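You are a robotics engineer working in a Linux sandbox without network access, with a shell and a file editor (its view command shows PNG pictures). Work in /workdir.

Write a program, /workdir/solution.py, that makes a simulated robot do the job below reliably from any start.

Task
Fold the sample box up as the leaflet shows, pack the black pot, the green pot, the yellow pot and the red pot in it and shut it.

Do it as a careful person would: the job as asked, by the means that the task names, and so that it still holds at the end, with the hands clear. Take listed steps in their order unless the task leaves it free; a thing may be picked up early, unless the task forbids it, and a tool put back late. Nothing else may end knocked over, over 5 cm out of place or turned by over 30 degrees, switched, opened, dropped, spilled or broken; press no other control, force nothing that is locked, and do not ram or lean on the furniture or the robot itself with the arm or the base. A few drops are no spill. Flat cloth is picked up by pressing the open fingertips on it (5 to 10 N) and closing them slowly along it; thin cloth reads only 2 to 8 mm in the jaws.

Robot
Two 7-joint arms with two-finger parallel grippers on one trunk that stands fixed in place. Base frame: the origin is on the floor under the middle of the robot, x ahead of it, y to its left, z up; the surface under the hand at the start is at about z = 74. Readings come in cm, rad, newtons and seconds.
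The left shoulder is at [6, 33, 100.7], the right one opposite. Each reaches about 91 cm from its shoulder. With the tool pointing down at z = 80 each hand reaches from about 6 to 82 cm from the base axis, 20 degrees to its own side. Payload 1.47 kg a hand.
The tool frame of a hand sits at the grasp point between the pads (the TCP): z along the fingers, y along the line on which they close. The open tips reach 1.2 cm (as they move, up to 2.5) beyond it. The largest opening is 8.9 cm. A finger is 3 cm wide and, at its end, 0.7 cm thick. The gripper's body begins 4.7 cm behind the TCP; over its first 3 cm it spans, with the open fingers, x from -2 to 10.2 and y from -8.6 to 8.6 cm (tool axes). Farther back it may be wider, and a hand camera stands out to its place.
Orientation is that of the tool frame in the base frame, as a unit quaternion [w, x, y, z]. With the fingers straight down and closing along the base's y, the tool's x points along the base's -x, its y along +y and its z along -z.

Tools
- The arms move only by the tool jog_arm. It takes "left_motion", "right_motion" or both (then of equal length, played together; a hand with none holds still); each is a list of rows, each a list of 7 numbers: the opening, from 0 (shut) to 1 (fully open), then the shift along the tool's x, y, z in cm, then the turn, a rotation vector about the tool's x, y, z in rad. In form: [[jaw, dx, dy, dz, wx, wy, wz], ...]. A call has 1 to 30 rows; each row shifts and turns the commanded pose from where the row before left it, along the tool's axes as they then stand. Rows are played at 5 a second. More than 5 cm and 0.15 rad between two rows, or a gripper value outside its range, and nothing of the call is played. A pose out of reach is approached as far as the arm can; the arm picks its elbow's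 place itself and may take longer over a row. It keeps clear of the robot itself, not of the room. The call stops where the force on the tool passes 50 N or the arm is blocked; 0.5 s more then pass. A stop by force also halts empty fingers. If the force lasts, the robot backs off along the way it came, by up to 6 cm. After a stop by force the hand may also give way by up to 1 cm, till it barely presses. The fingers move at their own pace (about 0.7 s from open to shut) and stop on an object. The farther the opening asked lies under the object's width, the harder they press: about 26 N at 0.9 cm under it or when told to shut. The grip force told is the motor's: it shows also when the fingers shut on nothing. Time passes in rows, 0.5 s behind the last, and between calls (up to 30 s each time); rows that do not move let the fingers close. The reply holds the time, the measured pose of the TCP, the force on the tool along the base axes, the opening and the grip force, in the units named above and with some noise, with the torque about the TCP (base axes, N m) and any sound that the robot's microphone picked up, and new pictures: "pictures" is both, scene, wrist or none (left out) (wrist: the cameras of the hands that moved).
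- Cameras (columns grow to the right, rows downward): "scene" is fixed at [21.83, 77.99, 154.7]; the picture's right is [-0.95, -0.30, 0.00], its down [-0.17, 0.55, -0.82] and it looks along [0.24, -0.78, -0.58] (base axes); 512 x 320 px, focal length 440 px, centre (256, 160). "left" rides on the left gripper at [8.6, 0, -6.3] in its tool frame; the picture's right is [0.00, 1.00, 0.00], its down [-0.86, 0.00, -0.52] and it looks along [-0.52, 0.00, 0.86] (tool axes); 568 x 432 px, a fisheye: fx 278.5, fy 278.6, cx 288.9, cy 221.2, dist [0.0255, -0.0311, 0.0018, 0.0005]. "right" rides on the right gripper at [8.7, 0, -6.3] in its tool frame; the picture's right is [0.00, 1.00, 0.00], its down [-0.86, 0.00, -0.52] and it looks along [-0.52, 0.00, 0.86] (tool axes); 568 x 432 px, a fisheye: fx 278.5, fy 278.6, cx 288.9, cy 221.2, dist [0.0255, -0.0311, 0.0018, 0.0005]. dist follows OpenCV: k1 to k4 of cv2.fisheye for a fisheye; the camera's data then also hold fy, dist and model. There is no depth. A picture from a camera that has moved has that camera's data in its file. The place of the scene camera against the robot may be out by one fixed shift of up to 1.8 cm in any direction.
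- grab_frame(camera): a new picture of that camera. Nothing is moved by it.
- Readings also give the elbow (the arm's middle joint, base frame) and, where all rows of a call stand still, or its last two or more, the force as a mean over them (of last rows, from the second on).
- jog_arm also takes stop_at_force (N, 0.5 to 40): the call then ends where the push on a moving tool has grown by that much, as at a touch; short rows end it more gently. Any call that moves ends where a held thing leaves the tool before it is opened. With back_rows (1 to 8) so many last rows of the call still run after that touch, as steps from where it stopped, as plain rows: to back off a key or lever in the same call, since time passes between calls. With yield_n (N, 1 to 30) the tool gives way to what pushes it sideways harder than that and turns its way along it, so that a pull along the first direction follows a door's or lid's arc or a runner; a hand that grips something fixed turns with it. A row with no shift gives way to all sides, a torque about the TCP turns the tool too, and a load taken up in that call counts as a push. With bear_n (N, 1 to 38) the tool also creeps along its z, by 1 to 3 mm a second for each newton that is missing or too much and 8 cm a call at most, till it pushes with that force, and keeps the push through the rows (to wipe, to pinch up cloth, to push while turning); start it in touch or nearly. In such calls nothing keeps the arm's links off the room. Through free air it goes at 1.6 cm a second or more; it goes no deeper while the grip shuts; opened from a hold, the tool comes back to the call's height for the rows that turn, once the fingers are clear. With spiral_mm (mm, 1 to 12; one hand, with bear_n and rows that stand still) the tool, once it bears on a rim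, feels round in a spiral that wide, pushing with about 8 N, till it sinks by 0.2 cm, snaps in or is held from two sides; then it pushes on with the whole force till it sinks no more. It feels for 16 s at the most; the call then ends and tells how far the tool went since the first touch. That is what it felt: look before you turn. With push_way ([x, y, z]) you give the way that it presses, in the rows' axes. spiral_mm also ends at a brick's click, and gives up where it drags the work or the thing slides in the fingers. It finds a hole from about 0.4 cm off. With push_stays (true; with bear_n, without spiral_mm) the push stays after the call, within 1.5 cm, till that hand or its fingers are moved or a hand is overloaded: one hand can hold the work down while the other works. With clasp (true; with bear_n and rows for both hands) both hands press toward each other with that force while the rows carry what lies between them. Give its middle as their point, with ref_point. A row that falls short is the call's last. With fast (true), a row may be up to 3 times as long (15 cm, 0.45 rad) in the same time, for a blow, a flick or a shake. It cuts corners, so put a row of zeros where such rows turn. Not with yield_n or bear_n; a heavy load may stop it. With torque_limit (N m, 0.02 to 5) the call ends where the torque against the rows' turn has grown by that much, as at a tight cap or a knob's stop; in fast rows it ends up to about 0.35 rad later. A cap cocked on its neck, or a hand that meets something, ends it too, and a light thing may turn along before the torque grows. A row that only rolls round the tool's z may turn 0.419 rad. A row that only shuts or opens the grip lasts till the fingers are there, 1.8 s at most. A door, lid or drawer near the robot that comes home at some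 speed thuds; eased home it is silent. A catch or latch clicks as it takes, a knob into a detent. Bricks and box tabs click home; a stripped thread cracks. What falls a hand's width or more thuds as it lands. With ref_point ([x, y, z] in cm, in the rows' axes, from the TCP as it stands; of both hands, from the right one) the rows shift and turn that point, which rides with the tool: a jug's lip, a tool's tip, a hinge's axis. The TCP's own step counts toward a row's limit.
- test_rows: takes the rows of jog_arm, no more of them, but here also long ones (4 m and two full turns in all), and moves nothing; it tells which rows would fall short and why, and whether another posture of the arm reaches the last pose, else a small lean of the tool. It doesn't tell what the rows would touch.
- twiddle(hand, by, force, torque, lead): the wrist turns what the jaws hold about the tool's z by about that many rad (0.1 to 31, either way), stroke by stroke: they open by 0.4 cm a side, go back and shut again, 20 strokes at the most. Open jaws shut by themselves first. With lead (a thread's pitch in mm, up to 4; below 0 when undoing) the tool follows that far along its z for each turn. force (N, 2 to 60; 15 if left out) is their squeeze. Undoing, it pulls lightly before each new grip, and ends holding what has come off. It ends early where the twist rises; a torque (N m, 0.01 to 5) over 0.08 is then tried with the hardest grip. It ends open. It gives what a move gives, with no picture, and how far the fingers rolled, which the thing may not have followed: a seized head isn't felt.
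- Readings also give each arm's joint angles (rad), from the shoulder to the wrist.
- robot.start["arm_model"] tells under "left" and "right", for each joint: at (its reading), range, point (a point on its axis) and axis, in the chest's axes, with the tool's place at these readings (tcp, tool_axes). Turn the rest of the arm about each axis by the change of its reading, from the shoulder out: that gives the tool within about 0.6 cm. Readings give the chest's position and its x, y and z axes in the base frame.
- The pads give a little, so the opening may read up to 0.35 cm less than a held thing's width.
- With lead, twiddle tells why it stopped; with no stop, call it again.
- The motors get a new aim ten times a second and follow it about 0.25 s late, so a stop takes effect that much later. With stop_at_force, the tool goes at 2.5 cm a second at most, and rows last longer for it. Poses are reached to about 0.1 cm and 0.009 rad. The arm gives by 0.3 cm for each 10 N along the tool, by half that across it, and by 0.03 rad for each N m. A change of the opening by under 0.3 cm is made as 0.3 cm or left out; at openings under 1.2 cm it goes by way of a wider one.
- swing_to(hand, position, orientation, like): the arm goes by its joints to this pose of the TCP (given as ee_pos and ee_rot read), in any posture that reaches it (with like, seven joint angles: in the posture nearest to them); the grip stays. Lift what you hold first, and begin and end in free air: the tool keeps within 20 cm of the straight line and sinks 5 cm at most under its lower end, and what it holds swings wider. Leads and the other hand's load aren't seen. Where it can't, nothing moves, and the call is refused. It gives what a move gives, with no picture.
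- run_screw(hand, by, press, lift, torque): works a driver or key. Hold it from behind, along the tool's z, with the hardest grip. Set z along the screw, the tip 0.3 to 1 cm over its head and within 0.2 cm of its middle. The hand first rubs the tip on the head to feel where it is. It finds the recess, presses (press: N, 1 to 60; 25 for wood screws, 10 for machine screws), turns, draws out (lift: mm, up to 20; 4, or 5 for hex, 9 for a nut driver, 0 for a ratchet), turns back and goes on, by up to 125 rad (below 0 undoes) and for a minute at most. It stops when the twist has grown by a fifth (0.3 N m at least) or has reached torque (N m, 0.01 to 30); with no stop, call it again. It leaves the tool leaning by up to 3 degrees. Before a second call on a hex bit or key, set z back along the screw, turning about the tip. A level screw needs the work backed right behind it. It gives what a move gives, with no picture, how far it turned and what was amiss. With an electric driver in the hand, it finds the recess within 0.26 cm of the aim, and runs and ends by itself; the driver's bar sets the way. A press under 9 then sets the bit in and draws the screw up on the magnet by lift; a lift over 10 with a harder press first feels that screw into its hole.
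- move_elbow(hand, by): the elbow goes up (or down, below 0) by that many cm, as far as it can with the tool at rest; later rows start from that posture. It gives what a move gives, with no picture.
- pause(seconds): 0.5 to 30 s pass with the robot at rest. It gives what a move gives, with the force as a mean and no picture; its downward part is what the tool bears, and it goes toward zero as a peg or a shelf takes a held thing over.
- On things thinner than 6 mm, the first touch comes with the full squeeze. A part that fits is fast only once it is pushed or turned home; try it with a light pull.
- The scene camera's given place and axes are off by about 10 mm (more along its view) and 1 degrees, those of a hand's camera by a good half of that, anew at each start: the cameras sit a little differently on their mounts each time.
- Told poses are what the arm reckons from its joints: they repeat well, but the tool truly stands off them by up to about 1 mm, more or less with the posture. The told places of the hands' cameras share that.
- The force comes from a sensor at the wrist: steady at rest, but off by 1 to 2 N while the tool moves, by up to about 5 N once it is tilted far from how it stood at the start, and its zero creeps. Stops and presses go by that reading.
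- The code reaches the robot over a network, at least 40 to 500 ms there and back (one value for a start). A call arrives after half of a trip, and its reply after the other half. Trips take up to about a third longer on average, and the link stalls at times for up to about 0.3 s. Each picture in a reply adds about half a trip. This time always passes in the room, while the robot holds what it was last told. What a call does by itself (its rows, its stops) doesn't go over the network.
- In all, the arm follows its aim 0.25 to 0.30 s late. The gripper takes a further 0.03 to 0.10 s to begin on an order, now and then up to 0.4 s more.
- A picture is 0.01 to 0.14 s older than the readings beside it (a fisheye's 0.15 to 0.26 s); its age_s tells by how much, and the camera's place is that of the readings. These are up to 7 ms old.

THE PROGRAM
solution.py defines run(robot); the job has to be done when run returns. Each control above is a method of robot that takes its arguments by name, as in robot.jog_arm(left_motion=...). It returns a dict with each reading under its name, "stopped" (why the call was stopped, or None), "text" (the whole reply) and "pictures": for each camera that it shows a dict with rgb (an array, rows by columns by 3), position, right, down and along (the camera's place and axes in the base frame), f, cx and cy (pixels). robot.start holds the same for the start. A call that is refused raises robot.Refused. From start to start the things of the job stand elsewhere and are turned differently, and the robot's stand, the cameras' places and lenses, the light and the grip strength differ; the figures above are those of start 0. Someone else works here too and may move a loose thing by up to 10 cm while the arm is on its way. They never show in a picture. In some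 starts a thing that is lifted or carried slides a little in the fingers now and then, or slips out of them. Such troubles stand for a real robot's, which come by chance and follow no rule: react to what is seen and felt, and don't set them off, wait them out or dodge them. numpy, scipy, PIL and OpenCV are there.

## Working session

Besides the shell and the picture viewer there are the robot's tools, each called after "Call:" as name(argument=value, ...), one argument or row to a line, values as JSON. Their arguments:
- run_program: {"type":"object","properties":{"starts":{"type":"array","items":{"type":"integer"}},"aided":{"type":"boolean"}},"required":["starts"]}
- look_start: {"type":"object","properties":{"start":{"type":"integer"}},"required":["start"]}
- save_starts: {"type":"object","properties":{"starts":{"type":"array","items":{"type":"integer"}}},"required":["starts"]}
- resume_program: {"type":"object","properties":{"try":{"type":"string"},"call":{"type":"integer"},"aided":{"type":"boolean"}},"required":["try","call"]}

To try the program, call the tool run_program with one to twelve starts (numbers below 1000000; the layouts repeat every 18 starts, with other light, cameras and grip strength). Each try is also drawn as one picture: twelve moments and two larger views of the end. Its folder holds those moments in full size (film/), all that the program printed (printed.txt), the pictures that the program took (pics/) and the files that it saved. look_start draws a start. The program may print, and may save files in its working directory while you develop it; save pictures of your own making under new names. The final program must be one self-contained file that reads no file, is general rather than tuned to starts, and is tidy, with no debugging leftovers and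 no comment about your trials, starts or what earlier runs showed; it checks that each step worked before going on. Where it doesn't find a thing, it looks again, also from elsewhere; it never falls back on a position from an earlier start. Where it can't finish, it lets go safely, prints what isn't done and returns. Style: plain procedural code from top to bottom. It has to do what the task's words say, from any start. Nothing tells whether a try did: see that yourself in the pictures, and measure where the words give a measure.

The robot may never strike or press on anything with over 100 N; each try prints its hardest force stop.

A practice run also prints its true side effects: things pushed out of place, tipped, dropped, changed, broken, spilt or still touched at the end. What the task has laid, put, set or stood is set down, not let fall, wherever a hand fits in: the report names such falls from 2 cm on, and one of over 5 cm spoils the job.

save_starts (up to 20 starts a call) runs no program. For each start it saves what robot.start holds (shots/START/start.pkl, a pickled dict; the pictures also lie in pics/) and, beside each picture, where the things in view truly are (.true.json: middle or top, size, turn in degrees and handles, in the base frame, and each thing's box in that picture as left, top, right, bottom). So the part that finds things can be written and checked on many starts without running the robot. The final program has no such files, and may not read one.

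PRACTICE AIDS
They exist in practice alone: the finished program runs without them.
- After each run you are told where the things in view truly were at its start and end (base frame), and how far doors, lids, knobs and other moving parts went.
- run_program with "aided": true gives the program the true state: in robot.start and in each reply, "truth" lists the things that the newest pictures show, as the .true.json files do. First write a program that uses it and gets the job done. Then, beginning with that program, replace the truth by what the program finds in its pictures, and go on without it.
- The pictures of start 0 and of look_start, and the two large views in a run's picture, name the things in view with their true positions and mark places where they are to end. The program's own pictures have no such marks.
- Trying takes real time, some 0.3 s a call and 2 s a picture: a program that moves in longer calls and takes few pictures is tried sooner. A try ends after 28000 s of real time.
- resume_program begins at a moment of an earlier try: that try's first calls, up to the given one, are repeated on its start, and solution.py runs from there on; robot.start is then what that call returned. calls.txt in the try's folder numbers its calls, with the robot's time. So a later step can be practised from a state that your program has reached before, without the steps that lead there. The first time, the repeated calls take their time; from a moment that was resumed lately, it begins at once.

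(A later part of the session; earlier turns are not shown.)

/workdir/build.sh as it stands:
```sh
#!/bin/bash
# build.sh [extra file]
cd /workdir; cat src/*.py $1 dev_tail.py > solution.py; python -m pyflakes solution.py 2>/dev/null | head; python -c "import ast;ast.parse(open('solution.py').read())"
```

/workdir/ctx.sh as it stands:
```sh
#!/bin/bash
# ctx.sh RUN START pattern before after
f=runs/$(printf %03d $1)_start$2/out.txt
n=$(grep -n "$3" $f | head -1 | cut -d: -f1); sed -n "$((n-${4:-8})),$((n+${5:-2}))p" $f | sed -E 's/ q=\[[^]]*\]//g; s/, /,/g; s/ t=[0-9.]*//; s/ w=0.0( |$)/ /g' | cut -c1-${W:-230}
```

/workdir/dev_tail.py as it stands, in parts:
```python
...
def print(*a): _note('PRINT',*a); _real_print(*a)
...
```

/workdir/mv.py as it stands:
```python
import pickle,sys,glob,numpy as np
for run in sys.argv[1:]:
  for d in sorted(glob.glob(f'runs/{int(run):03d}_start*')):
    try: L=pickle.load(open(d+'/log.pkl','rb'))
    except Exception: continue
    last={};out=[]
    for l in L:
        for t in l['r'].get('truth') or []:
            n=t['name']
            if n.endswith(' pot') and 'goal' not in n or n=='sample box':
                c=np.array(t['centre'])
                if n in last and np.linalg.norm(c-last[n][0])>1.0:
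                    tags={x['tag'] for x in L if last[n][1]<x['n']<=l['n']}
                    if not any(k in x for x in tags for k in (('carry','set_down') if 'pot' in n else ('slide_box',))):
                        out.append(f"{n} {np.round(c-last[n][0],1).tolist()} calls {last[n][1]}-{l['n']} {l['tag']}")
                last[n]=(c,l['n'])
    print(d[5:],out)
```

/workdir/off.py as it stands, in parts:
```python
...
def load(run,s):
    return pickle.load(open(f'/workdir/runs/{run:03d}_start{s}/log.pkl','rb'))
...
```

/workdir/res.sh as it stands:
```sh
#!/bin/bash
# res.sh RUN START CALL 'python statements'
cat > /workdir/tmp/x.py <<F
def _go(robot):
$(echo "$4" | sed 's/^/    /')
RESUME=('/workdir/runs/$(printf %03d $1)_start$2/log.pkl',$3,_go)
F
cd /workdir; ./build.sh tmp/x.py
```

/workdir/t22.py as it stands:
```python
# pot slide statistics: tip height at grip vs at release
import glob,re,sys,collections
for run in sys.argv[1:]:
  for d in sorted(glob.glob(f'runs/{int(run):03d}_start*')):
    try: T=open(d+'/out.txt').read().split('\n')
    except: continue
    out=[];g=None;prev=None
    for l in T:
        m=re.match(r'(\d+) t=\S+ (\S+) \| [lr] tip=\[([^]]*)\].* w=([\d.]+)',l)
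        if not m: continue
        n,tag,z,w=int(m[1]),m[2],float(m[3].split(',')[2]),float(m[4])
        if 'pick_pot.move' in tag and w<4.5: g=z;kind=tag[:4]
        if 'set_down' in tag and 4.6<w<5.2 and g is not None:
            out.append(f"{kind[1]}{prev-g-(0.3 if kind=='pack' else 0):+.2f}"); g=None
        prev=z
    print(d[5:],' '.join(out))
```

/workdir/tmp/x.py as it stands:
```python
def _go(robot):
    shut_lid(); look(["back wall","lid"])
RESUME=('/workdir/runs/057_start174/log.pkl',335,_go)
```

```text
truly, at the start (base frame, cm): sample box middle [43.3, 0.1, 74.1], turned 0.0 degrees; black pot middle [64.6, 12.4, 75.2], turned 44.0 degrees; sample box inside top [43.3, 0.3, 74.3], turned 0.0 degrees; green pot middle [66.7, -5.2, 75.2], turned 45.0 degrees; yellow pot middle [63.0, -26.1, 75.2], turned 1.0 degrees; red pot middle [66.8, -14.3, 75.2], turned 59.0 degrees; sample box inner wall middle [43.3, -16.9, 74.1], turned to -0.0 degrees (shut 90.0, open 0.0); sample box wall top middle [43.3, -14.0, 74.1], turned to -0.0 degrees (shut 90.0, open 0.0); sample box front wall middle [43.3, -11.1, 74.1], turned to -0.0 degrees (shut 90.0, open 0.0); sample box left front ear middle [32.6, -11.1, 74.1], turned to -0.0 degrees (shut 90.0, open 0.0); sample box back wall middle [43.3, 11.3, 74.1], turned to -0.0 degrees (shut 90.0, open 0.0); sample box lid middle [43.4, 22.0, 74.1], turned to 0.0 degrees (shut 90.0, open 0.0); sample box right front ear middle [54.0, -11.2, 74.1], turned to -0.0 degrees (shut 90.0, open 0.0); sample box right back ear middle [54.0, 11.2, 74.1], turned to 0.0 degrees (shut 90.0, open 0.0); sample box right lid wing middle [53.1, 22.3, 74.1], turned to 0.0 degrees (shut 90.0, open 0.0); sample box left back ear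 middle [32.6, 11.3, 74.1], turned to 0.0 degrees (shut 90.0, open 0.0)
truly, at the end (base frame, cm): sample box inside top [43.9, 0.2, 74.3], turned -1.0 degrees; sample box wall top middle [43.8, -8.4, 79.3], turned to 87.6 degrees (shut 90.0, open 0.0); sample box front wall middle [43.8, -8.7, 76.7], turned to 89.4 degrees (shut 90.0, open 0.0); sample box inner wall middle [43.8, -8.0, 76.8], turned to 91.6 degrees (shut 90.0, open 0.0); sample box lid flap middle [43.8, -7.5, 76.5], turned to 85.1 degrees (shut 90.0, open 0.0); sample box lid middle [43.9, 0.7, 78.9], turned to 94.6 degrees (shut 90.0, open 0.0); sample box left lid wing middle [36.3, 0.6, 76.9], turned to 93.4 degrees (shut 90.0, open 0.0); sample box left side middle [35.7, 0.1, 76.7], turned to 89.7 degrees (shut 90.0, open 0.0); sample box right lid wing middle [51.4, 0.3, 76.9], turned to 94.6 degrees (shut 90.0, open 0.0); sample box right side middle [52.0, -0.1, 76.7], turned to 89.7 degrees (shut 90.0, open 0.0); sample box back wall middle [44.0, 8.8, 76.7], turned to 87.7 degrees (shut 90.0, open 0.0)
truly, parts that move: sample box inner wall turns from 90 (shut) to 0 (open) degrees: -0 at the start, -0 to 131 on the way, 91.6 at the end; sample box wall top turns from 90 (shut) to 0 (open) degrees: -0 at the start, -0 to 89.4 on the way, 87.6 at the end; sample box front wall turns from 90 (shut) to 0 (open) degrees: -0 at the start, -0.1 to 90.6 on the way, 89.4 at the end; sample box left front ear turns from 90 (shut) to 0 (open) degrees: -0 at the start, -23.5 to 162.4 on the way, 89.6 at the end; sample box back wall turns from 90 (shut) to 0 (open) degrees: -0 at the start, -1.1 to 90.5 on the way, 87.7 at the end; sample box lid turns from 90 (shut) to 0 (open) degrees: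 0 at the start, -0.4 to 94.6 on the way, 94.6 at the end; sample box right front ear turns from 90 (shut) to 0 (open) degrees: -0 at the start, -26.8 to 163.9 on the way, 89.6 at the end; sample box right back ear turns from 90 (shut) to 0 (open) degrees: 0 at the start, -26.8 to 162.7 on the way, 90.4 at the end
pack_pot: the black pot was not caught
The box is folded, packed and shut.

start 313: the program ran to its end; ended at 933 s after 357 calls; force stops 0; side effects: none; picture: runs/072_start313/film.png
truly, at the start (base frame, cm): sample box middle [39.3, -18.8, 74.1], turned -7.0 degrees; black pot middle [58.4, -6.7, 75.2], turned 31.0 degrees; sample box inside top [39.3, -18.6, 74.3], turned -7.0 degrees; green pot middle [60.9, 0.4, 75.2], turned 147.0 degrees; yellow pot middle [58.0, 14.6, 75.2], turned 101.0 degrees; red pot middle [61.4, -19.1, 75.2], turned 117.0 degrees; sample box lid flap middle [43.0, 13.2, 74.1], turned to 0.0 degrees (shut 90.0, open 0.0); sample box lid middle [41.8, 3.0, 74.1], turned to 0.0 degrees (shut 90.0, open 0.0); sample box right front ear middle [48.7, -31.2, 74.1], turned to -0.0 degrees (shut 90.0, open 0.0); sample box right lid wing middle [51.5, 2.2, 74.1], turned to 0.0 degrees (shut 90.0, open 0.0); sample box left lid wing middle [32.3, 4.5, 74.1], turned to 0.0 degrees (shut 90.0, open 0.0); sample box wall top middle [37.7, -32.8, 74.1], turned to -0.0 degrees (shut 90.0, open 0.0); sample box inner wall middle [37.4, -35.6, 74.1], turned to -0.0 degrees (shut 90.0, open 0.0); sample box front wall middle [38.0, -29.9, 74.1], turned to -0.0 degrees (shut 90.0, open 0.0); sample box right side middle [50.0, -20.0, 74.1], turned to -0.0 degrees (shut 90.0, open 0.0); sample box back wall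 middle [40.6, -7.6, 74.1], turned to -0.0 degrees (shut 90.0, open 0.0)
truly, at the end (base frame, cm): sample box inside top [39.5, -5.5, 74.3], turned -1.0 degrees; sample box wall top middle [39.4, -14.0, 79.3], turned to 87.9 degrees (shut 90.0, open 0.0); sample box front wall middle [39.4, -14.4, 76.7], turned to 89.4 degrees (shut 90.0, open 0.0); sample box inner wall middle [39.4, -13.7, 76.8], turned to 91.3 degrees (shut 90.0, open 0.0); sample box lid flap middle [39.4, -13.2, 76.5], turned to 85.4 degrees (shut 90.0, open 0.0); sample box lid middle [39.5, -5.0, 78.9], turned to 94.4 degrees (shut 90.0, open 0.0); sample box left side middle [31.3, -5.6, 76.7], turned to 89.7 degrees (shut 90.0, open 0.0); sample box right lid wing middle [47.0, -5.3, 76.9], turned to 93.9 degrees (shut 90.0, open 0.0); sample box right side middle [47.6, -5.8, 76.7], turned to 89.7 degrees (shut 90.0, open 0.0); sample box back wall middle [39.6, 3.1, 76.7], turned to 87.9 degrees (shut 90.0, open 0.0)
truly, parts that move: sample box lid flap turns from 90 (shut) to 0 (open) degrees: 0 at the start, 0 to 122.4 on the way, 85.4 at the end; sample box lid turns from 90 (shut) to 0 (open) degrees: 0 at the start, -0.4 to 94.4 on the way, 94.4 at the end; sample box right front ear turns from 90 (shut) to 0 (open) degrees: -0 at the start, -27.7 to 164.4 on the way, 89.6 at the end; sample box right lid wing turns from 90 (shut) to 0 (open) degrees: 0 at the start, 0 to 163 on the way, 93.9 at the end; sample box left lid wing turns from 90 (shut) to 0 (open) degrees: 0 at the start, -0.1 to 160.9 on the way, 92.6 at the end; sample box wall top turns from 90 (shut) to 0 (open) degrees: -0 at the start, -0 to 89.7 on the way, 87.9 at the end; sample box inner wall turns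 from 90 (shut) to 0 (open) degrees: -0 at the start, -0 to 130.1 on the way, 91.3 at the end; sample box front wall turns from 90 (shut) to 0 (open) degrees: -0 at the start, -0.2 to 90.5 on the way, 89.4 at the end
The box is folded, packed and shut.

start 314: the program ran to its end; ended at 908 s after 360 calls; force stops 0; side effects: none; picture: runs/072_start314/film.png
truly, at the start (base frame, cm): sample box middle [53.3, -1.6, 74.1], turned -5.0 degrees; black pot middle [71.9, 27.8, 75.2], turned 73.0 degrees; sample box inside top [53.3, -1.4, 74.3], turned -5.0 degrees; green pot middle [72.4, 18.6, 75.2], turned 83.0 degrees; yellow pot middle [70.5, 11.5, 75.2], turned -153.0 degrees; red pot middle [72.0, -6.2, 75.2], turned 126.0 degrees; sample box left lid wing middle [45.5, 21.5, 74.1], turned to 0.0 degrees (shut 90.0, open 0.0); sample box left front ear middle [41.7, -11.8, 74.1], turned to -0.0 degrees (shut 90.0, open 0.0); sample box front wall middle [52.3, -12.7, 74.1], turned to -0.0 degrees (shut 90.0, open 0.0); sample box wall top middle [52.1, -15.6, 74.1], turned to -0.0 degrees (shut 90.0, open 0.0); sample box left back ear middle [43.6, 10.5, 74.1], turned to 0.0 degrees (shut 90.0, open 0.0); sample box inner wall middle [51.8, -18.5, 74.1], turned to -0.0 degrees (shut 90.0, open 0.0); sample box left side middle [42.6, -0.6, 74.1], turned to -0.0 degrees (shut 90.0, open 0.0); sample box lid middle [55.2, 20.3, 74.1], turned to 0.0 degrees (shut 90.0, open 0.0); sample box lid flap middle [56.0, 30.5, 74.1], turned to 0.0 degrees (shut 90.0, open 0.0); sample box back wall middle [54.2, 9.6, 74.1], turned to -0.0 degrees (shut 90.0, open 0.0)
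truly, at the end (base frame, cm): sample box inside top [49.0, -5.8, 74.3], turned -1.0 degrees; sample box wall top middle [48.9, -14.3, 79.3], turned to 88.3 degrees (shut 90.0, open 0.0); sample box front wall middle [48.9, -14.7, 76.7], turned to 89.4 degrees (shut 90.0, open 0.0); sample box inner wall middle [48.9, -14.0, 76.8], turned to 90.9 degrees (shut 90.0, open 0.0); sample box lid flap middle [49.0, -13.5, 76.5], turned to 85.1 degrees (shut 90.0, open 0.0); sample box lid middle [49.0, -5.3, 78.9], turned to 94.6 degrees (shut 90.0, open 0.0); sample box left lid wing middle [41.4, -5.4, 76.9], turned to 91.6 degrees (shut 90.0, open 0.0); sample box left side middle [40.9, -5.9, 76.7], turned to 89.7 degrees (shut 90.0, open 0.0); sample box right lid wing middle [56.5, -5.6, 76.9], turned to 96.5 degrees (shut 90.0, open 0.0); sample box right side middle [57.2, -6.1, 76.7], turned to 89.7 degrees (shut 90.0, open 0.0); sample box back wall middle [49.1, 2.8, 76.7], turned to 87.7 degrees (shut 90.0, open 0.0)
truly, parts that move: sample box left lid wing turns from 90 (shut) to 0 (open) degrees: 0 at the start, -0.1 to 159.6 on the way, 91.6 at the end; sample box left front ear turns from 90 (shut) to 0 (open) degrees: -0 at the start, -22 to 165.6 on the way, 89.6 at the end; sample box front wall turns from 90 (shut) to 0 (open) degrees: -0 at the start, -0.1 to 90.6 on the way, 89.4 at the end; sample box wall top turns from 90 (shut) to 0 (open) degrees: -0 at the start, -0.1 to 90.2 on the way, 88.3 at the end; sample box left back ear turns from 90 (shut) to 0 (open) degrees: 0 at the start, -21.9 to 163.9 on the way, 91.3 at the end; sample box inner wall turns from 90 (shut) to 0 (open) degrees: -0 at the start, -0 to 129.4 on the way, 90.9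 at the end; sample box left side turns from 90 (shut) to 0 (open) degrees: -0 at the start, -0.1 to 144 on the way, 89.7 at the end; sample box lid turns from 90 (shut) to 0 (open) degrees: 0 at the start, -0.3 to 94.6 on the way, 94.6 at the end
The box is folded, packed and shut.

start 315: the program ran to its end; ended at 933 s after 382 calls; force stops 0; side effects: none; picture: runs/072_start315/film.png
truly, at the start (base frame, cm): sample box middle [47.1, -9.7, 74.1], turned 4.0 degrees; black pot middle [65.4, 15.4, 75.2], turned 108.0 degrees; sample box inside top [47.1, -9.5, 74.3], turned 4.0 degrees; green pot middle [57.2, 31.3, 75.2], turned -23.0 degrees; yellow pot middle [64.9, 4.4, 75.2], turned 73.0 degrees; red pot middle [67.0, -8.9, 75.2], turned 153.0 degrees; sample box right front ear middle [58.5, -20.2, 74.1], turned to -0.0 degrees (shut 90.0, open 0.0); sample box wall top middle [48.0, -23.8, 74.1], turned to -0.0 degrees (shut 90.0, open 0.0); sample box inner wall middle [48.2, -26.6, 74.1], turned to -0.0 degrees (shut 90.0, open 0.0); sample box front wall middle [47.8, -20.9, 74.1], turned to -0.0 degrees (shut 90.0, open 0.0); sample box right side middle [57.8, -9.0, 74.1], turned to -0.0 degrees (shut 90.0, open 0.0); sample box left front ear middle [37.1, -21.6, 74.1], turned to -0.0 degrees (shut 90.0, open 0.0); sample box lid flap middle [45.0, 22.4, 74.1], turned to 0.0 degrees (shut 90.0, open 0.0); sample box left side middle [36.4, -10.4, 74.1], turned to -0.0 degrees (shut 90.0, open 0.0); sample box lid middle [45.7, 12.2, 74.1], turned to 0.0 degrees (shut 90.0, open 0.0); sample box right lid wing middle [55.3, 13.2, 74.1], turned to 0.0 degrees (shut 90.0, open 0.0)
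truly, at the end (base frame, cm): sample box inside top [44.0, -5.8, 74.3], turned -1.0 degrees; sample box wall top middle [43.9, -14.3, 79.3], turned to 87.0 degrees (shut 90.0, open 0.0); sample box front wall middle [43.9, -14.6, 76.7], turned to 89.4 degrees (shut 90.0, open 0.0); sample box inner wall middle [43.9, -13.9, 76.8], turned to 92.2 degrees (shut 90.0, open 0.0); sample box lid flap middle [43.9, -13.4, 76.5], turned to 85.3 degrees (shut 90.0, open 0.0); sample box lid middle [44.0, -5.2, 78.9], turned to 94.5 degrees (shut 90.0, open 0.0); sample box left lid wing middle [36.4, -5.4, 76.9], turned to 93.1 degrees (shut 90.0, open 0.0); sample box left side middle [35.8, -5.8, 76.7], turned to 89.7 degrees (shut 90.0, open 0.0); sample box right lid wing middle [51.6, -5.6, 76.9], turned to 94.0 degrees (shut 90.0, open 0.0); sample box right side middle [52.2, -6.0, 76.7], turned to 89.7 degrees (shut 90.0, open 0.0); sample box back wall middle [44.1, 2.8, 76.7], turned to 87.8 degrees (shut 90.0, open 0.0)
truly, parts that move: sample box right front ear turns from 90 (shut) to 0 (open) degrees: -0 at the start, -27.9 to 161.1 on the way, 89.6 at the end; sample box wall top turns from 90 (shut) to 0 (open) degrees: -0 at the start, -0.4 to 88.8 on the way, 87 at the end; sample box inner wall turns from 90 (shut) to 0 (open) degrees: -0 at the start, -0 to 130.1 on the way, 92.2 at the end; sample box front wall turns from 90 (shut) to 0 (open) degrees: -0 at the start, -0.1 to 90.5 on the way, 89.4 at the end; sample box right side turns from 90 (shut) to 0 (open) degrees: -0 at the start, -0 to 146.5 on the way, 89.7 at the end; sample box left front ear turns from 90 (shut) to 0 (open) degrees: -0 at the start, -21 to 164.2 on the way, 89.6 at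 the end; sample box lid flap turns from 90 (shut) to 0 (open) degrees: 0 at the start, 0 to 123.5 on the way, 85.3 at the end; sample box left side turns from 90 (shut) to 0 (open) degrees: -0 at the start, -0.1 to 143.6 on the way, 89.7 at the end
pack_pot: the black pot was not caught
The box is folded, packed and shut.

start 316: the program ran to its end; ended at 869 s after 336 calls; force stops 0; side effects: none; picture: runs/072_start316/film.png
truly, at the start (base frame, cm): sample box middle [44.6, 6.8, 74.1], turned -15.0 degrees; black pot middle [67.5, 26.3, 75.2], turned -176.0 degrees; sample box inside top [44.7, 7.0, 74.3], turned -15.0 degrees; green pot middle [66.8, 17.1, 75.2], turned -130.0 degrees; yellow pot middle [66.2, -0.7, 75.2], turned 104.0 degrees; red pot middle [65.8, -12.4, 75.2], turned 87.0 degrees; sample box inner wall middle [40.2, -9.5, 74.1], turned to -0.0 degrees (shut 90.0, open 0.0); sample box wall top middle [41.0, -6.8, 74.1], turned to -0.0 degrees (shut 90.0, open 0.0); sample box front wall middle [41.7, -4.0, 74.1], turned to -0.0 degrees (shut 90.0, open 0.0); sample box left back ear middle [37.2, 20.4, 74.1], turned to 0.0 degrees (shut 90.0, open 0.0); sample box back wall middle [47.6, 17.7, 74.1], turned to -0.0 degrees (shut 90.0, open 0.0); sample box left front ear middle [31.4, -1.2, 74.1], turned to -0.0 degrees (shut 90.0, open 0.0); sample box left lid wing middle [41.1, 30.8, 74.1], turned to 0.0 degrees (shut 90.0, open 0.0); sample box lid middle [50.4, 28.0, 74.1], turned to 0.0 degrees (shut 90.0, open 0.0); sample box right front ear middle [52.0, -6.8, 74.1], turned to -0.0 degrees (shut 90.0, open 0.0); sample box left side middle [34.3, 9.6, 74.1], turned to -0.0 degrees (shut 90.0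, open 0.0)
truly, at the end (base frame, cm): sample box inside top [44.2, -5.8, 74.3], turned 0.0 degrees; sample box wall top middle [44.2, -14.4, 79.3], turned to 87.7 degrees (shut 90.0, open 0.0); sample box front wall middle [44.2, -14.7, 76.7], turned to 89.4 degrees (shut 90.0, open 0.0); sample box inner wall middle [44.2, -14.0, 76.8], turned to 91.5 degrees (shut 90.0, open 0.0); sample box lid flap middle [44.2, -13.5, 76.5], turned to 85.1 degrees (shut 90.0, open 0.0); sample box lid middle [44.2, -5.3, 78.9], turned to 94.6 degrees (shut 90.0, open 0.0); sample box left lid wing middle [36.6, -5.5, 76.9], turned to 92.8 degrees (shut 90.0, open 0.0); sample box left side middle [36.1, -6.0, 76.7], turned to 89.7 degrees (shut 90.0, open 0.0); sample box right lid wing middle [51.8, -5.6, 76.9], turned to 93.4 degrees (shut 90.0, open 0.0); sample box right side middle [52.4, -6.0, 76.7], turned to 89.7 degrees (shut 90.0, open 0.0); sample box back wall middle [44.2, 2.8, 76.7], turned to 87.7 degrees (shut 90.0, open 0.0)
truly, parts that move: sample box inner wall turns from 90 (shut) to 0 (open) degrees: -0 at the start, -0 to 130 on the way, 91.5 at the end; sample box wall top turns from 90 (shut) to 0 (open) degrees: -0 at the start, -0 to 89.4 on the way, 87.7 at the end; sample box front wall turns from 90 (shut) to 0 (open) degrees: -0 at the start, -0.1 to 90.5 on the way, 89.4 at the end; sample box left back ear turns from 90 (shut) to 0 (open) degrees: 0 at the start, -22.2 to 163.7 on the way, 90 at the end; sample box back wall turns from 90 (shut) to 0 (open) degrees: -0 at the start, -1.1 to 90.5 on the way, 87.7 at the end; sample box left front ear turns from 90 (shut) to 0 (open) degrees: -0 at the start, -22.2 to 162.2 on the way,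 89.6 at the end; sample box left lid wing turns from 90 (shut) to 0 (open) degrees: 0 at the start, -0.1 to 161.8 on the way, 92.8 at the end; sample box lid turns from 90 (shut) to 0 (open) degrees: 0 at the start, -0.4 to 94.6 on the way, 94.6 at the end
The box is folded, packed and shut.

start 317: the program ran to its end; ended at 924 s after 375 calls; force stops 0; side effects: none; picture: runs/072_start317/film.png
truly, at the start (base frame, cm): sample box middle [42.7, -3.5, 74.1], turned 27.0 degrees; black pot middle [63.3, -2.4, 75.2], turned 151.0 degrees; sample box inside top [42.6, -3.3, 74.3], turned 27.0 degrees; green pot middle [56.6, 14.0, 75.2], turned 57.0 degrees; yellow pot middle [59.6, 5.0, 75.2], turned 19.0 degrees; red pot middle [56.8, -26.5, 75.2], turned -71.0 degrees; sample box left front ear middle [38.2, -18.3, 74.1], turned to -0.0 degrees (shut 90.0, open 0.0); sample box right back ear middle [47.2, 11.3, 74.1], turned to 0.0 degrees (shut 90.0, open 0.0); sample box wall top middle [49.0, -16.1, 74.1], turned to -0.0 degrees (shut 90.0, open 0.0); sample box inner wall middle [50.3, -18.6, 74.1], turned to -0.0 degrees (shut 90.0, open 0.0); sample box front wall middle [47.7, -13.5, 74.1], turned to -0.0 degrees (shut 90.0, open 0.0); sample box right lid wing middle [41.3, 20.8, 74.1], turned to 0.0 degrees (shut 90.0, open 0.0); sample box back wall middle [37.6, 6.6, 74.1], turned to -0.0 degrees (shut 90.0, open 0.0); sample box lid middle [32.8, 16.1, 74.1], turned to 0.0 degrees (shut 90.0, open 0.0); sample box left side middle [33.1, -8.3, 74.1], turned to -0.0 degrees (shut 90.0, open 0.0); sample box right side middle [52.2, 1.4, 74.1], turned to -0.0 degrees (shut 90.0, open 0.0)
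truly, at the end (base frame, cm): sample box inside top [39.2, -3.7, 74.3], turned 0.0 degrees; sample box wall top middle [39.2, -12.2, 79.3], turned to 87.3 degrees (shut 90.0, open 0.0); sample box front wall middle [39.2, -12.5, 76.7], turned to 89.4 degrees (shut 90.0, open 0.0); sample box inner wall middle [39.2, -11.8, 76.8], turned to 91.9 degrees (shut 90.0, open 0.0); sample box lid flap middle [39.2, -11.4, 76.5], turned to 85.1 degrees (shut 90.0, open 0.0); sample box lid middle [39.2, -3.1, 78.9], turned to 94.6 degrees (shut 90.0, open 0.0); sample box left lid wing middle [31.6, -3.4, 76.9], turned to 93.1 degrees (shut 90.0, open 0.0); sample box left side middle [31.0, -3.9, 76.7], turned to 89.7 degrees (shut 90.0, open 0.0); sample box right lid wing middle [46.8, -3.4, 76.9], turned to 92.2 degrees (shut 90.0, open 0.0); sample box right side middle [47.4, -3.8, 76.7], turned to 89.7 degrees (shut 90.0, open 0.0); sample box back wall middle [39.2, 4.9, 76.7], turned to 87.7 degrees (shut 90.0, open 0.0)
truly, parts that move: sample box left front ear turns from 90 (shut) to 0 (open) degrees: -0 at the start, -25.1 to 162.2 on the way, 89.6 at the end; sample box right back ear turns from 90 (shut) to 0 (open) degrees: 0 at the start, -24.8 to 162.3 on the way, 90.5 at the end; sample box wall top turns from 90 (shut) to 0 (open) degrees: -0 at the start, -0 to 89.3 on the way, 87.3 at the end; sample box inner wall turns from 90 (shut) to 0 (open) degrees: -0 at the start, -0 to 133.1 on the way, 91.9 at the end; sample box front wall turns from 90 (shut) to 0 (open) degrees: -0 at the start, -0 to 90.6 on the way, 89.4 at the end; sample box right lid wing turns from 90 (shut) to 0 (open) degrees: 0 at the start, 0 to 160.9 on the way, 92.2 at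 the end; sample box back wall turns from 90 (shut) to 0 (open) degrees: -0 at the start, -0.8 to 90.5 on the way, 87.7 at the end; sample box lid turns from 90 (shut) to 0 (open) degrees: 0 at the start, -0.3 to 94.6 on the way, 94.6 at the end
The box is folded, packed and shut.
```

```bash
cd /workdir && W=240 ./ctx.sh 72 309 'passed its limit' 8 50
```

```text
149 roll_front.straighten.swing | l tip=[4.01,-18.06,17.23] e=[0.0,-0.0,0.0] F=[0.5,-0.1,-0.5] w=7.52
150 roll_front.come_down.travel | l tip=[3.91,-18.01,10.06] e=[-0.1,-0.1,-0.0] F=[0.6,-0.2,-0.3] w=7.52
151 roll_front.come_down.move | l tip=[3.91,-17.98,5.16] e=[-0.1,-0.1,-0.0] F=[0.6,-0.2,-0.4] w=7.52
152 fold_front.roll_front.squeeze | l tip=[3.95,-10.14,5.83] e=[-0.0,0.0,0.1] F=[1.2,-1.0,0.9] w=7.52
153 fold_front.roll_front.squeeze | l tip=[3.92,-7.06,4.86] e=[-0.1,-0.1,0.1] F=[1.4,-0.9,2.2] w=4.44
154 fold_front.roll_front.squeeze | l tip=[3.92,-6.87,3.3] e=[-0.1,-0.1,0.1] F=[0.3,-0.0,2.6] w=4.16
155 fold_front.roll_front.squeeze | l tip=[3.97,-6.82,2.0] e=[-0.0,-0.2,0.1] F=[0.2,3.1,1.7] w=3.68
156 fold_front.roll_front.squeeze | l tip=[3.96,-7.2,1.18] e=[-0.0,-0.3,0.1] F=[0.7,4.8,1.4] w=2.72
157 fold_front.pinch_front.squeeze | l tip=[3.85,-7.73,1.11] e=[-0.2,-0.7,-0.3] F=[-0.2,-2.0,0.9] w=1.76 STOP stopped in row 3 (right hand): the force on the tool passed its limit at 50 N (the readings are from after the
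PRINT fold_front: a move was stopped (stopped in row 3 (right hand): the force on the tool passed its limit at 50 N (the readings are from after the stop); the commanded pose is now the measured one)
158 work.attempt.let_go | l tip=[4.06,-7.6,1.62] e=[0.1,-0.1,0.0] F=[0.0,1.3,0.8] w=6.52
159 work.attempt.let_go | l tip=[3.96,-7.72,10.96] e=[-0.0,0.0,-0.0] F=[-0.2,-0.2,-0.1] w=6.48
160 work.attempt.let_go | r tip=[0.02,2.79,10.97] e=[0.1,-0.1,-0.0] F=[0.2,-0.0,0.4] 
161 attempt.go_to_lookouts.travel | l tip=[-5.47,-10.03,18.97] e=[0.0,0.1,-0.0] F=[0.1,-0.4,0.0] | r tip=[-5.45,20.01,18.94] e=[0.1,-0.0,-0.1] F=[-0.2,-0.6,0.1] 
162 work.look.snap TRUE sR=85 eRF=88 eLF=90 eRB=92 fw=52 wt=19 iw=72 box=[39.6,1.9],180.0
163 work.look.snap TRUE sR=85 eRF=88 eLF=90 eRB=92 fw=52 wt=19 iw=72 box=[39.6,1.9],180.0
   FIT [39.53,2.04,0.05] 496 1.0 fw=52 wt=25 iw=69 ns=85 nfe=100 nbe=91 fs=88 ffe=91 fbe=89 1.4s 
164 hold_down.come_down.travel | r tip=[0.07,2.53,9.22] e=[0.1,0.0,0.0] F=[0.2,-0.5,0.3] 
165 hold_down.come_down.move | r tip=[-0.03,2.55,2.06] e=[-0.0,0.0,0.0] F=[0.1,-0.4,0.3] 
166 hold_down.press.move | r tip=[-0.21,2.61,0.76] e=[0.1,0.2,0.7] F=[-3.3,1.3,16.3] 
167 hold_down.press.move | r tip=[-0.21,2.61,0.75] e=[0.4,0.4,1.2] F=[-3.1,0.7,26.9] 
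168 fold_front.roll_front.travel | l tip=[4.03,-17.99,17.2] e=[0.0,-0.1,0.0] F=[0.8,-0.1,-0.6] w=7.52
169 roll_front.straighten.swing | l tip=[4.0,-18.1,17.23] e=[-0.0,0.0,0.0] F=[0.4,-0.2,-0.2] w=7.52
170 roll_front.come_down.travel | l tip=[3.97,-18.05,10.09] e=[-0.0,-0.0,0.0] F=[0.9,-0.1,-0.4] w=7.52
171 roll_front.come_down.move | l tip=[3.96,-18.01,5.19] e=[-0.0,-0.1,-0.0] F=[0.8,-0.3,-0.4] w=7.52
172 fold_front.roll_front.squeeze | l tip=[3.95,-10.02,5.75] e=[-0.0,-0.1,0.0] F=[0.8,-0.3,-0.3] w=7.41
173 fold_front.roll_front.squeeze | l tip=[3.99,-7.77,5.2] e=[-0.0,0.5,0.3] F=[-6.0,-14.0,13.6] w=5.36
174 fold_front.roll_front.squeeze | l tip=[4.04,-7.27,3.41] e=[0.0,0.3,0.1] F=[-2.2,-6.4,5.7] w=5.0
175 fold_front.roll_front.squeeze | l tip=[4.03,-6.86,2.19] e=[0.0,-0.2,0.2] F=[-1.0,0.1,5.9] w=4.72
176 fold_front.roll_front.squeeze | l tip=[4.03,-6.87,1.6] e=[-0.0,-0.7,0.4] F=[-0.1,8.5,5.9] w=4.4
177 fold_front.pinch_front.squeeze | l tip=[3.86,-7.45,1.36] e=[-0.2,-0.9,-0.1] F=[0.5,16.5,-5.4] w=4.2
178 fold_front.pinch_front.squeeze | l tip=[3.85,-7.45,1.33] e=[-0.2,-0.9,-0.2] F=[1.4,1.4,-1.2] w=4.2
179 fold_front.pinch_front.squeeze | l tip=[3.73,-7.57,1.22] e=[-0.3,-0.8,-0.3] F=[0.8,15.5,-9.1] w=4.07
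180 fold_front.pinch_front.squeeze | l tip=[3.72,-7.56,1.05] e=[-0.3,-0.8,-0.4] F=[1.7,1.7,-3.3] w=3.88
181 fold_front.pinch_front.squeeze | l tip=[3.84,-8.65,1.21] e=[-0.2,0.2,-0.2] F=[-1.6,-1.6,-4.3] w=1.55
182 fold_front.pinch_front.squeeze | l tip=[3.88,-8.65,1.26] e=[-0.1,0.2,-0.1] F=[0.4,1.2,1.4] w=2.39
PRINT fold_front: the doubled wall could not be pinched flat
183 work.attempt.let_go | l tip=[3.98,-8.63,1.75] e=[-0.0,-0.0,-0.0] F=[-0.0,0.7,0.6] w=6.57
184 work.attempt.let_go | l tip=[4.06,-8.42,11.12] e=[0.1,-0.2,0.1] F=[-0.1,-0.1,0.1] w=6.52
185 work.attempt.let_go | r tip=[-0.46,2.75,9.79] e=[-0.2,-0.6,-1.2] F=[-0.3,0.6,0.0] 
186 attempt.go_to_lookouts.travel | l tip=[-5.43,-9.88,19.01] e=[0.1,-0.1,0.0] F=[0.2,-0.8,0.2] | r tip=[-5.82,20.41,18.18] e=[-0.3,-0.4,-0.8] F=[0.1,0.2,0.0] 
187 attempt.go_to_lookouts.travel | r tip=[-5.52,20.06,19.02] e=[-0.0,-0.1,0.0] F=[0.1,0.0,0.0] 
188 work.look.snap TRUE sR=85 eRF=89 eLF=89 eRB=92 fw=52 wt=22 iw=83 box=[39.5,2.5],-178.0
189 work.look.snap TRUE sR=85 eRF=89 eLF=89 eRB=92 fw=52 wt=22 iw=83 box=[39.5,2.5],-178.0
   FIT [39.46,2.62,1.61] 524 0.99 fw=51 wt=37 iw=66 ns=85 nfe=100 nbe=91 fs=88 ffe=92 fbe=88 1.3s 
190 hold_down.come_down.travel | r tip=[-0.03,2.65,9.16] e=[-0.0,-0.1,-0.0] F=[0.2,-0.2,0.3] 
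191 hold_down.come_down.move | r tip=[-0.11,2.59,1.97] e=[-0.1,0.0,-0.0] F=[0.0,-0.4,0.4] 
192 hold_down.press.move | r tip=[-0.22,2.82,0.75] e=[0.1,0.0,0.7] F=[-3.5,2.4,17.2] 
193 hold_down.press.move | r tip=[-0.22,2.81,0.74] e=[0.3,0.2,1.2] F=[-4.0,0.9,27.8] 
194 fold_front.roll_front.travel | l tip=[4.11,-17.94,17.22] e=[0.1,-0.1,0.0] F=[1.0,-0.4,-0.5] w=7.52
195 roll_front.straighten.swing | l tip=[3.94,-18.03,17.16] e=[-0.1,-0.1,-0.0] F=[1.0,-0.2,-0.6] w=7.48
196 roll_front.come_down.travel | l tip=[3.99,-18.11,10.14] e=[-0.0,0.0,0.1] F=[0.9,-0.2,-0.7] w=7.48
197 roll_front.come_down.move | l tip=[4.05,-17.97,5.22] e=[0.1,-0.1,0.0] F=[0.8,-0.2,-0.7] w=7.48
198 fold_front.roll_front.squeeze | l tip=[4.01,-10.05,5.78] e=[0.0,-0.0,0.0] F=[0.9,-0.3,-0.6] w=7.36
199 fold_front.roll_front.squeeze | l tip=[4.01,-7.64,5.14] e=[-0.0,0.4,0.3] F=[-4.0,-11.6,8.0] w=5.19
200 fold_front.roll_front.squeeze | l tip=[4.03,-7.06,4.0] e=[0.0,0.4,0.6] F=[1.3,-1.3,0.1] w=4.12 STOP stopped in row 4 (left hand): the held thing left the tool; the commanded pose is now the measured one
201 fold_front.roll_front.squeeze | l tip=[4.06,-6.9,3.21] e=[0.1,-0.0,-0.0] F=[0.6,0.8,0.6] w=4.12 | r tip=[-0.15,2.85,0.76] e=[0.3,0.1,1.2] F=[-5.5,3.0,31.8] 
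202 fold_front.roll_front.squeeze | l tip=[4.07,-7.02,1.9] e=[0.1,-0.0,-0.0] F=[0.7,0.7,0.6] w=3.79
203 fold_front.roll_front.squeeze | l tip=[3.96,-7.32,1.13] e=[-0.0,-0.2,0.0] F=[-0.1,0.8,0.1] w=2.76 STOP stopped in row 5 (left hand): the held thing left the tool; the commanded pose is now the measured one
```

```bash
cd /workdir && W=220 ./ctx.sh 72 307 'put_aside.carry.*held thing' 8 14; python t22.py 72; python mv.py 72
```

```text
228 make_room.look_for_pots.snap TRUE sR=89 eRF=90 eLF=90 eRB=90 fw=89 wt=88 iw=91 box=[39.9,-2.1],0.0
   FIT [39.95,-2.09,-0.2] 485 0.99 fw=89 wt=90 iw=90 ns=88 nfe=91 nbe=89 fs=89 ffe=91 fbe=89 0.7s 
229 put_aside.pick_pot.travel | r tip=[-1.99,-19.99,23.96] e=[0.0,-0.0,-0.0] F=[0.4,-0.2,-0.4] 
230 put_aside.pick_pot.travel | l tip=[15.32,10.02,10.12] e=[-0.1,0.0,0.1] F=[-0.0,0.7,-0.5] w=6.04
231 put_aside.pick_pot.snap TRUE sR=89 eRF=90 eRB=90 eLB=93 wt=88 iw=91 box=[39.9,-2.1],0.0
232 put_aside.pick_pot.move | l tip=[15.35,10.02,4.14] e=[-0.0,0.0,0.1] F=[-0.1,0.8,-0.4] w=6.04
233 put_aside.pick_pot.move | l tip=[15.34,10.04,1.14] e=[-0.0,0.0,0.1] F=[-0.2,0.8,-0.2] w=6.04
234 put_aside.pick_pot.move | l tip=[15.42,10.0,0.86] e=[-0.0,0.0,0.1] F=[-0.1,0.4,0.2] w=3.92
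235 put_aside.carry.move | l tip=[15.89,18.87,3.89] e=[-1.2,-23.2,0.0] F=[0.3,0.4,-0.5] w=2.92 STOP stopped in row 6 (left hand): the held thing left the tool; the commanded pose is now the measured one
PRINT put_aside: a move was stopped (stopped in row 6 (left hand): the held thing left the tool; the commanded pose is now the measured one)
236 make_room.attempt.let_go | l tip=[15.75,18.91,4.36] e=[0.0,0.0,-0.0] F=[0.1,0.7,-0.6] w=6.52
237 make_room.attempt.let_go | l tip=[15.7,18.89,10.96] e=[-0.1,-0.0,-0.0] F=[-0.3,0.4,-0.4] w=6.52
238 make_room.attempt.let_go | r tip=[-1.98,-19.99,23.96] e=[-0.0,-0.0,0.0] F=[0.5,-0.2,-0.4] 
239 attempt.go_to_lookouts.travel | l tip=[7.94,20.02,18.97] e=[-0.1,0.0,-0.0] F=[-0.2,0.6,-0.3] | r tip=[8.0,-9.94,19.02] e=[-0.0,0.0,0.0] F=[0.4,-0.4,-0.2] 
240 make_room.look_for_pots.snap TRUE sR=89 eRF=90 eLF=90 eRB=90 fw=89 wt=88 iw=91 box=[39.9,-2.1],0.0
241 make_room.look_for_pots.snap TRUE sR=89 eRF=90 eLF=90 eRB=90 fw=89 wt=88 iw=91 box=[39.9,-2.1],0.0
   FIT [39.96,-2.1,-0.12] 443 0.98 fw=89 wt=90 iw=90 ns=88 nfe=91 nbe=89 fs=89 ffe=91 fbe=89 1.1s 
242 put_aside.pick_pot.travel | r tip=[-2.03,-19.94,23.98] e=[-0.0,0.0,-0.0] F=[0.3,-0.3,-0.4] 
243 put_aside.pick_pot.travel | l tip=[15.33,14.68,10.02] e=[-0.1,0.0,-0.0] F=[-0.3,0.5,-0.4] w=6.0
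244 put_aside.pick_pot.snap TRUE sR=89 eRF=90 eRB=90 eLB=93 wt=88 box=[39.9,-2.1],0.0
245 put_aside.pick_pot.move | l tip=[15.33,14.54,4.06] e=[-0.0,-0.0,0.0] F=[-0.4,0.4,-0.3] w=6.0
246 put_aside.pick_pot.move | l tip=[15.33,14.54,1.03] e=[-0.0,-0.0,-0.0] F=[0.1,0.5,-0.4] w=6.0
247 put_aside.pick_pot.move | l tip=[15.39,14.61,0.76] e=[-0.0,-0.0,0.0] F=[-0.4,0.6,0.3] w=3.92
072_start306 u+0.01 a-0.01 a+0.01 a+0.00 a+0.00
072_start307 u-0.02 u-0.02 u+0.01 u-0.02 a+0.05 a+0.02 a+0.01 a+0.04
072_start308 u-0.01 u-0.01 a+0.03 a+0.00 a+0.01 a-0.01
072_start309 u+0.01 a+0.01 a-0.02 a+0.00 a+0.02
072_start310 u+0.03 u-0.01 a+0.00 a-0.01 a-0.00 a-0.03
072_start311 u+0.01 a-0.01 a+0.01 a-0.04 a-0.00
072_start312 a-0.00 a+0.41 a-0.02 a+0.00
072_start313 u-0.01 a-0.02 a+0.04 a-0.01 a-0.01
072_start314 u+0.01 a+0.02 a+0.04 a+0.03 a+0.04
072_start315 u+0.01 u-0.02 a+0.00 a-0.01 a-0.02 a-0.01
072_start316 a-0.02 a-0.04 a-0.01 a+0.00
072_start317 u+0.00 u-0.01 a-0.05 a+0.00 a+0.00 a+0.02
072_start306 []
072_start307 []
072_start308 ['yellow pot [0.1, 7.0, 0.0] calls 41-42 put_aside.pick_pot.move']
072_start309 []
072_start310 []
072_start311 []
072_start312 ['black pot [4.4, -7.0, 0.0] calls 233-234 pack_pot.pick_pot.move']
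072_start313 []
072_start314 []
072_start315 ['black pot [-3.1, 5.3, 0.0] calls 284-285 pack_pot.pick_pot.move']
072_start316 []
072_start317 []
```

```bash
cd /workdir && cat > t23.py <<'E'
import pickle,glob,sys,numpy as np
for run in sys.argv[1:]:
  for d in sorted(glob.glob(f'runs/{int(run):03d}_start*')):
    L=[l for l in pickle.load(open(d+'/log.pkl','rb')) if l['name']!='grab_frame']
    for a,b in zip(L,L[1:]):
        if 'pinch_front' in b['tag'] and 'pinch_front' not in a['tag']:
            h='left' if 'left_motion' in b['kw'] else 'right'; o='left' if h=='right' else 'right'
            m=b['now']['mirror']; f=lambda r,k:np.round(np.array(r[k+'_force'])*[1,m,1],0).tolist()
            print(d[5:],b['n'],h[0],'before w',a['r'][h+'_grip_width'],'g',a['r'][h+'_gripper_force'],f(a['r'],h),f(a['r'],o),'| after w',b['r'][h+'_grip_width'],b['r'][h+'_gripper_force'],f(b['r'],h),f(b['r'],o),'dz',round(b['r'][h+'_ee_pos'][2]-a['r'][h+'_ee_pos'][2],2),'clk',b['r']['text'].count('click'),(b['r']['stopped'] or '')[:40])
            break
E
python t23.py 70 71 72
```

```text
070_start41 141 r before w 3.04 g 8.3 [1.0, 6.0, -0.0] [-2.0, 1.0, 31.0] | after w 1.01 10.7 [2.0, 4.0, -4.0] [-2.0, 1.0, 30.0] dz -0.01 clk 0 
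070_start42 136 r before w 2.83 g 3.1 [0.0, 3.0, 3.0] [-1.0, 2.0, 28.0] | after w 0.97 17.4 [2.0, 4.0, -4.0] [-1.0, 2.0, 28.0] dz -0.18 clk 0 
070_start43 155 r before w 2.96 g 5.4 [2.0, 1.0, -1.0] [-3.0, 3.0, 28.0] | after w 0.96 20.8 [1.0, -2.0, -7.0] [-3.0, 3.0, 29.0] dz 0.08 clk 0 
070_start45 153 r before w 2.84 g 1.6 [-1.0, 2.0, -1.0] [-4.0, 3.0, 29.0] | after w 0.95 11.6 [1.0, 3.0, -6.0] [-4.0, 2.0, 29.0] dz 0.02 clk 0 
070_start48 137 r before w 2.85 g 3.1 [0.0, 5.0, 0.0] [-1.0, 3.0, 26.0] | after w 0.97 18.2 [1.0, 5.0, -6.0] [-1.0, 1.0, 25.0] dz -0.02 clk 0 
070_start52 140 r before w 2.76 g 1.9 [0.0, 4.0, -1.0] [-3.0, 2.0, 26.0] | after w 0.96 19.5 [2.0, 4.0, -6.0] [-3.0, 2.0, 26.0] dz 0.02 clk 0 
070_start53 166 l before w 2.66 g 1.8 [-2.0, 4.0, -1.0] [-4.0, 4.0, 29.0] | after w 0.96 10.6 [1.0, 5.0, -5.0] [-4.0, 2.0, 28.0] dz -0.01 clk 0 
070_start57 242 l before w 2.85 g 2.8 [1.0, 7.0, -0.0] [-1.0, 0.0, 28.0] | after w 0.96 17.6 [1.0, 9.0, -2.0] [-1.0, -1.0, 28.0] dz -0.17 clk 0 
070_start58 163 r before w 2.83 g 2.6 [-1.0, 6.0, -0.0] [-7.0, 4.0, 36.0] | after w 0.94 14.5 [2.0, 7.0, -5.0] [-7.0, 3.0, 36.0] dz -0.07 clk 0 
070_start62 159 r before w 2.83 g 4.5 [-1.0, 4.0, 4.0] [-3.0, 2.0, 30.0] | after w 0.95 16.5 [2.0, 5.0, -2.0] [-3.0, 2.0, 30.0] dz -0.15 clk 0 
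071_start36 160 l before w 2.76 g 1.8 [0.0, 3.0, 2.0] [-4.0, 3.0, 29.0] | after w 0.92 19.7 [3.0, 5.0, -5.0] [-4.0, 2.0, 29.0] dz -0.04 clk 0 
071_start58 168 r before w 2.8 g 1.9 [2.0, 4.0, 0.0] [-3.0, 4.0, 29.0] | after w 0.94 15.9 [3.0, 5.0, -6.0] [-4.0, 4.0, 29.0] dz -0.08 clk 0 
071_start67 181 l before w 2.75 g 2.6 [0.0, 4.0, -0.0] [-6.0, 3.0, 35.0] | after w 0.92 10.6 [2.0, 6.0, -8.0] [-6.0, 2.0, 35.0] dz -0.04 clk 0 
071_start72 163 l before w 2.75 g 2.4 [1.0, 3.0, -0.0] [-6.0, 4.0, 30.0] | after w 0.95 20.6 [3.0, 4.0, -3.0] [-6.0, 3.0, 30.0] dz 0.0 clk 0 
071_start73 204 r before w 2.81 g 2.0 [2.0, 4.0, -0.0] [-4.0, 5.0, 29.0] | after w 1.7 7.4 [-0.0, -3.0, 2.0] [-0.0, 1.0, 3.0] dz 0.05 clk 0 stopped in row 3 (left hand): the force 
071_start76 164 r before w 2.68 g 4.3 [-1.0, 2.0, 0.0] [-4.0, 3.0, 31.0] | after w 0.97 19.3 [0.0, 1.0, -6.0] [-5.0, 2.0, 32.0] dz 0.03 clk 0 
071_start79 158 r before w 2.93 g 6.5 [1.0, 2.0, 3.0] [-2.0, 2.0, 28.0] | after w 0.91 23.3 [4.0, 1.0, 0.0] [-2.0, 2.0, 29.0] dz -0.1 clk 0 
071_start83 172 r before w 2.68 g 2.2 [2.0, 3.0, 1.0] [-2.0, 2.0, 27.0] | after w 0.96 10.2 [2.0, 4.0, -5.0] [-2.0, 1.0, 27.0] dz -0.09 clk 0 
071_start85 185 l before w 2.81 g 1.2 [-0.0, 3.0, 2.0] [-1.0, 2.0, 28.0] | after w 0.96 15.8 [1.0, 6.0, -4.0] [-1.0, 2.0, 28.0] dz 0.11 clk 0 
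071_start87 153 r before w 2.8 g 2.3 [-0.0, 4.0, 2.0] [-1.0, 1.0, 28.0] | after w 0.97 16.1 [0.0, 4.0, -3.0] [-1.0, 0.0, 28.0] dz -0.04 clk 0 
071_start89 185 l before w 2.83 g 1.7 [-0.0, 3.0, 4.0] [-2.0, 0.0, 29.0] | after w 0.91 11.6 [-0.0, 7.0, -3.0] [-2.0, -1.0, 28.0] dz -0.11 clk 0 
071_start93 179 l before w 2.93 g 4.5 [-0.0, 2.0, -0.0] [-4.0, 4.0, 31.0] | after w 0.91 23.0 [1.0, -1.0, -5.0] [-4.0, 4.0, 32.0] dz 0.11 clk 0 
072_start306 160 l before w 2.85 g 2.7 [-0.0, 3.0, 3.0] [-3.0, 2.0, 27.0] | after w 0.93 15.0 [2.0, 4.0, -5.0] [-3.0, 2.0, 27.0] dz -0.08 clk 0 
072_start307 203 r before w 2.84 g 2.6 [-2.0, 2.0, -1.0] [-2.0, 2.0, 32.0] | after w 0.92 18.1 [1.0, 2.0, -7.0] [-2.0, 2.0, 32.0] dz -0.05 clk 0 
072_start308 221 r before w 2.92 g 5.7 [1.0, 6.0, 0.0] [-2.0, 2.0, 27.0] | after w 0.95 16.9 [0.0, 3.0, -2.0] [-2.0, -0.0, 26.0] dz -0.11 clk 0 
072_start309 157 l before w 2.72 g 2.5 [1.0, 5.0, 1.0] [-2.0, 2.0, 27.0] | after w 1.76 8.3 [-0.0, -2.0, 1.0] [-1.0, 0.0, 2.0] dz -0.05 clk 0 stopped in row 3 (right hand): the force
072_start310 164 r before w 2.87 g 3.3 [2.0, 4.0, -0.0] [-3.0, 1.0, 28.0] | after w 1.01 10.7 [2.0, 3.0, -4.0] [-4.0, 1.0, 29.0] dz 0.15 clk 0 
072_start311 163 r before w 2.75 g 1.7 [1.0, 3.0, 1.0] [-7.0, 4.0, 29.0] | after w 0.92 17.8 [2.0, 3.0, -6.0] [-6.0, 2.0, 29.0] dz -0.11 clk 0 
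072_start312 126 r before w 2.81 g 3.1 [0.0, 4.0, 4.0] [-3.0, 2.0, 27.0] | after w 0.91 16.7 [2.0, 6.0, -4.0] [-3.0, 2.0, 27.0] dz -0.16 clk 0 
072_start313 162 r before w 2.81 g 3.9 [-1.0, 2.0, 3.0] [-1.0, 2.0, 31.0] | after w 0.91 21.8 [2.0, 5.0, -3.0] [-2.0, 2.0, 31.0] dz -0.11 clk 0 
072_start314 161 r before w 2.99 g 5.7 [-0.0, -2.0, 7.0] [-3.0, 2.0, 29.0] | after w 0.99 14.5 [5.0, -1.0, 0.0] [-3.0, 2.0, 30.0] dz -0.16 clk 0 
072_start315 177 r before w 2.83 g 3.5 [-1.0, 3.0, 2.0] [-2.0, 1.0, 30.0] | after w 0.91 16.4 [2.0, 5.0, -1.0] [-3.0, 2.0, 31.0] dz -0.14 clk 0 
072_start316 144 r before w 2.88 g 5.9 [-1.0, 5.0, 0.0] [-2.0, 2.0, 26.0] | after w 0.96 16.5 [2.0, 5.0, -3.0] [-3.0, 1.0, 27.0] dz -0.14 clk 0 
072_start317 180 r before w 2.79 g 1.4 [1.0, 4.0, 0.0] [-4.0, 1.0, 31.0] | after w 0.93 16.8 [2.0, 6.0, -7.0] [-4.0, 1.0, 31.0] dz -0.08 clk 0 
```

```bash
cd /workdir && ./res.sh 72 309 156 'hand=arm(FRONT)
snap("scene")
pinch_front(hand)
snap("scene")'
```

```text
(no output)
```

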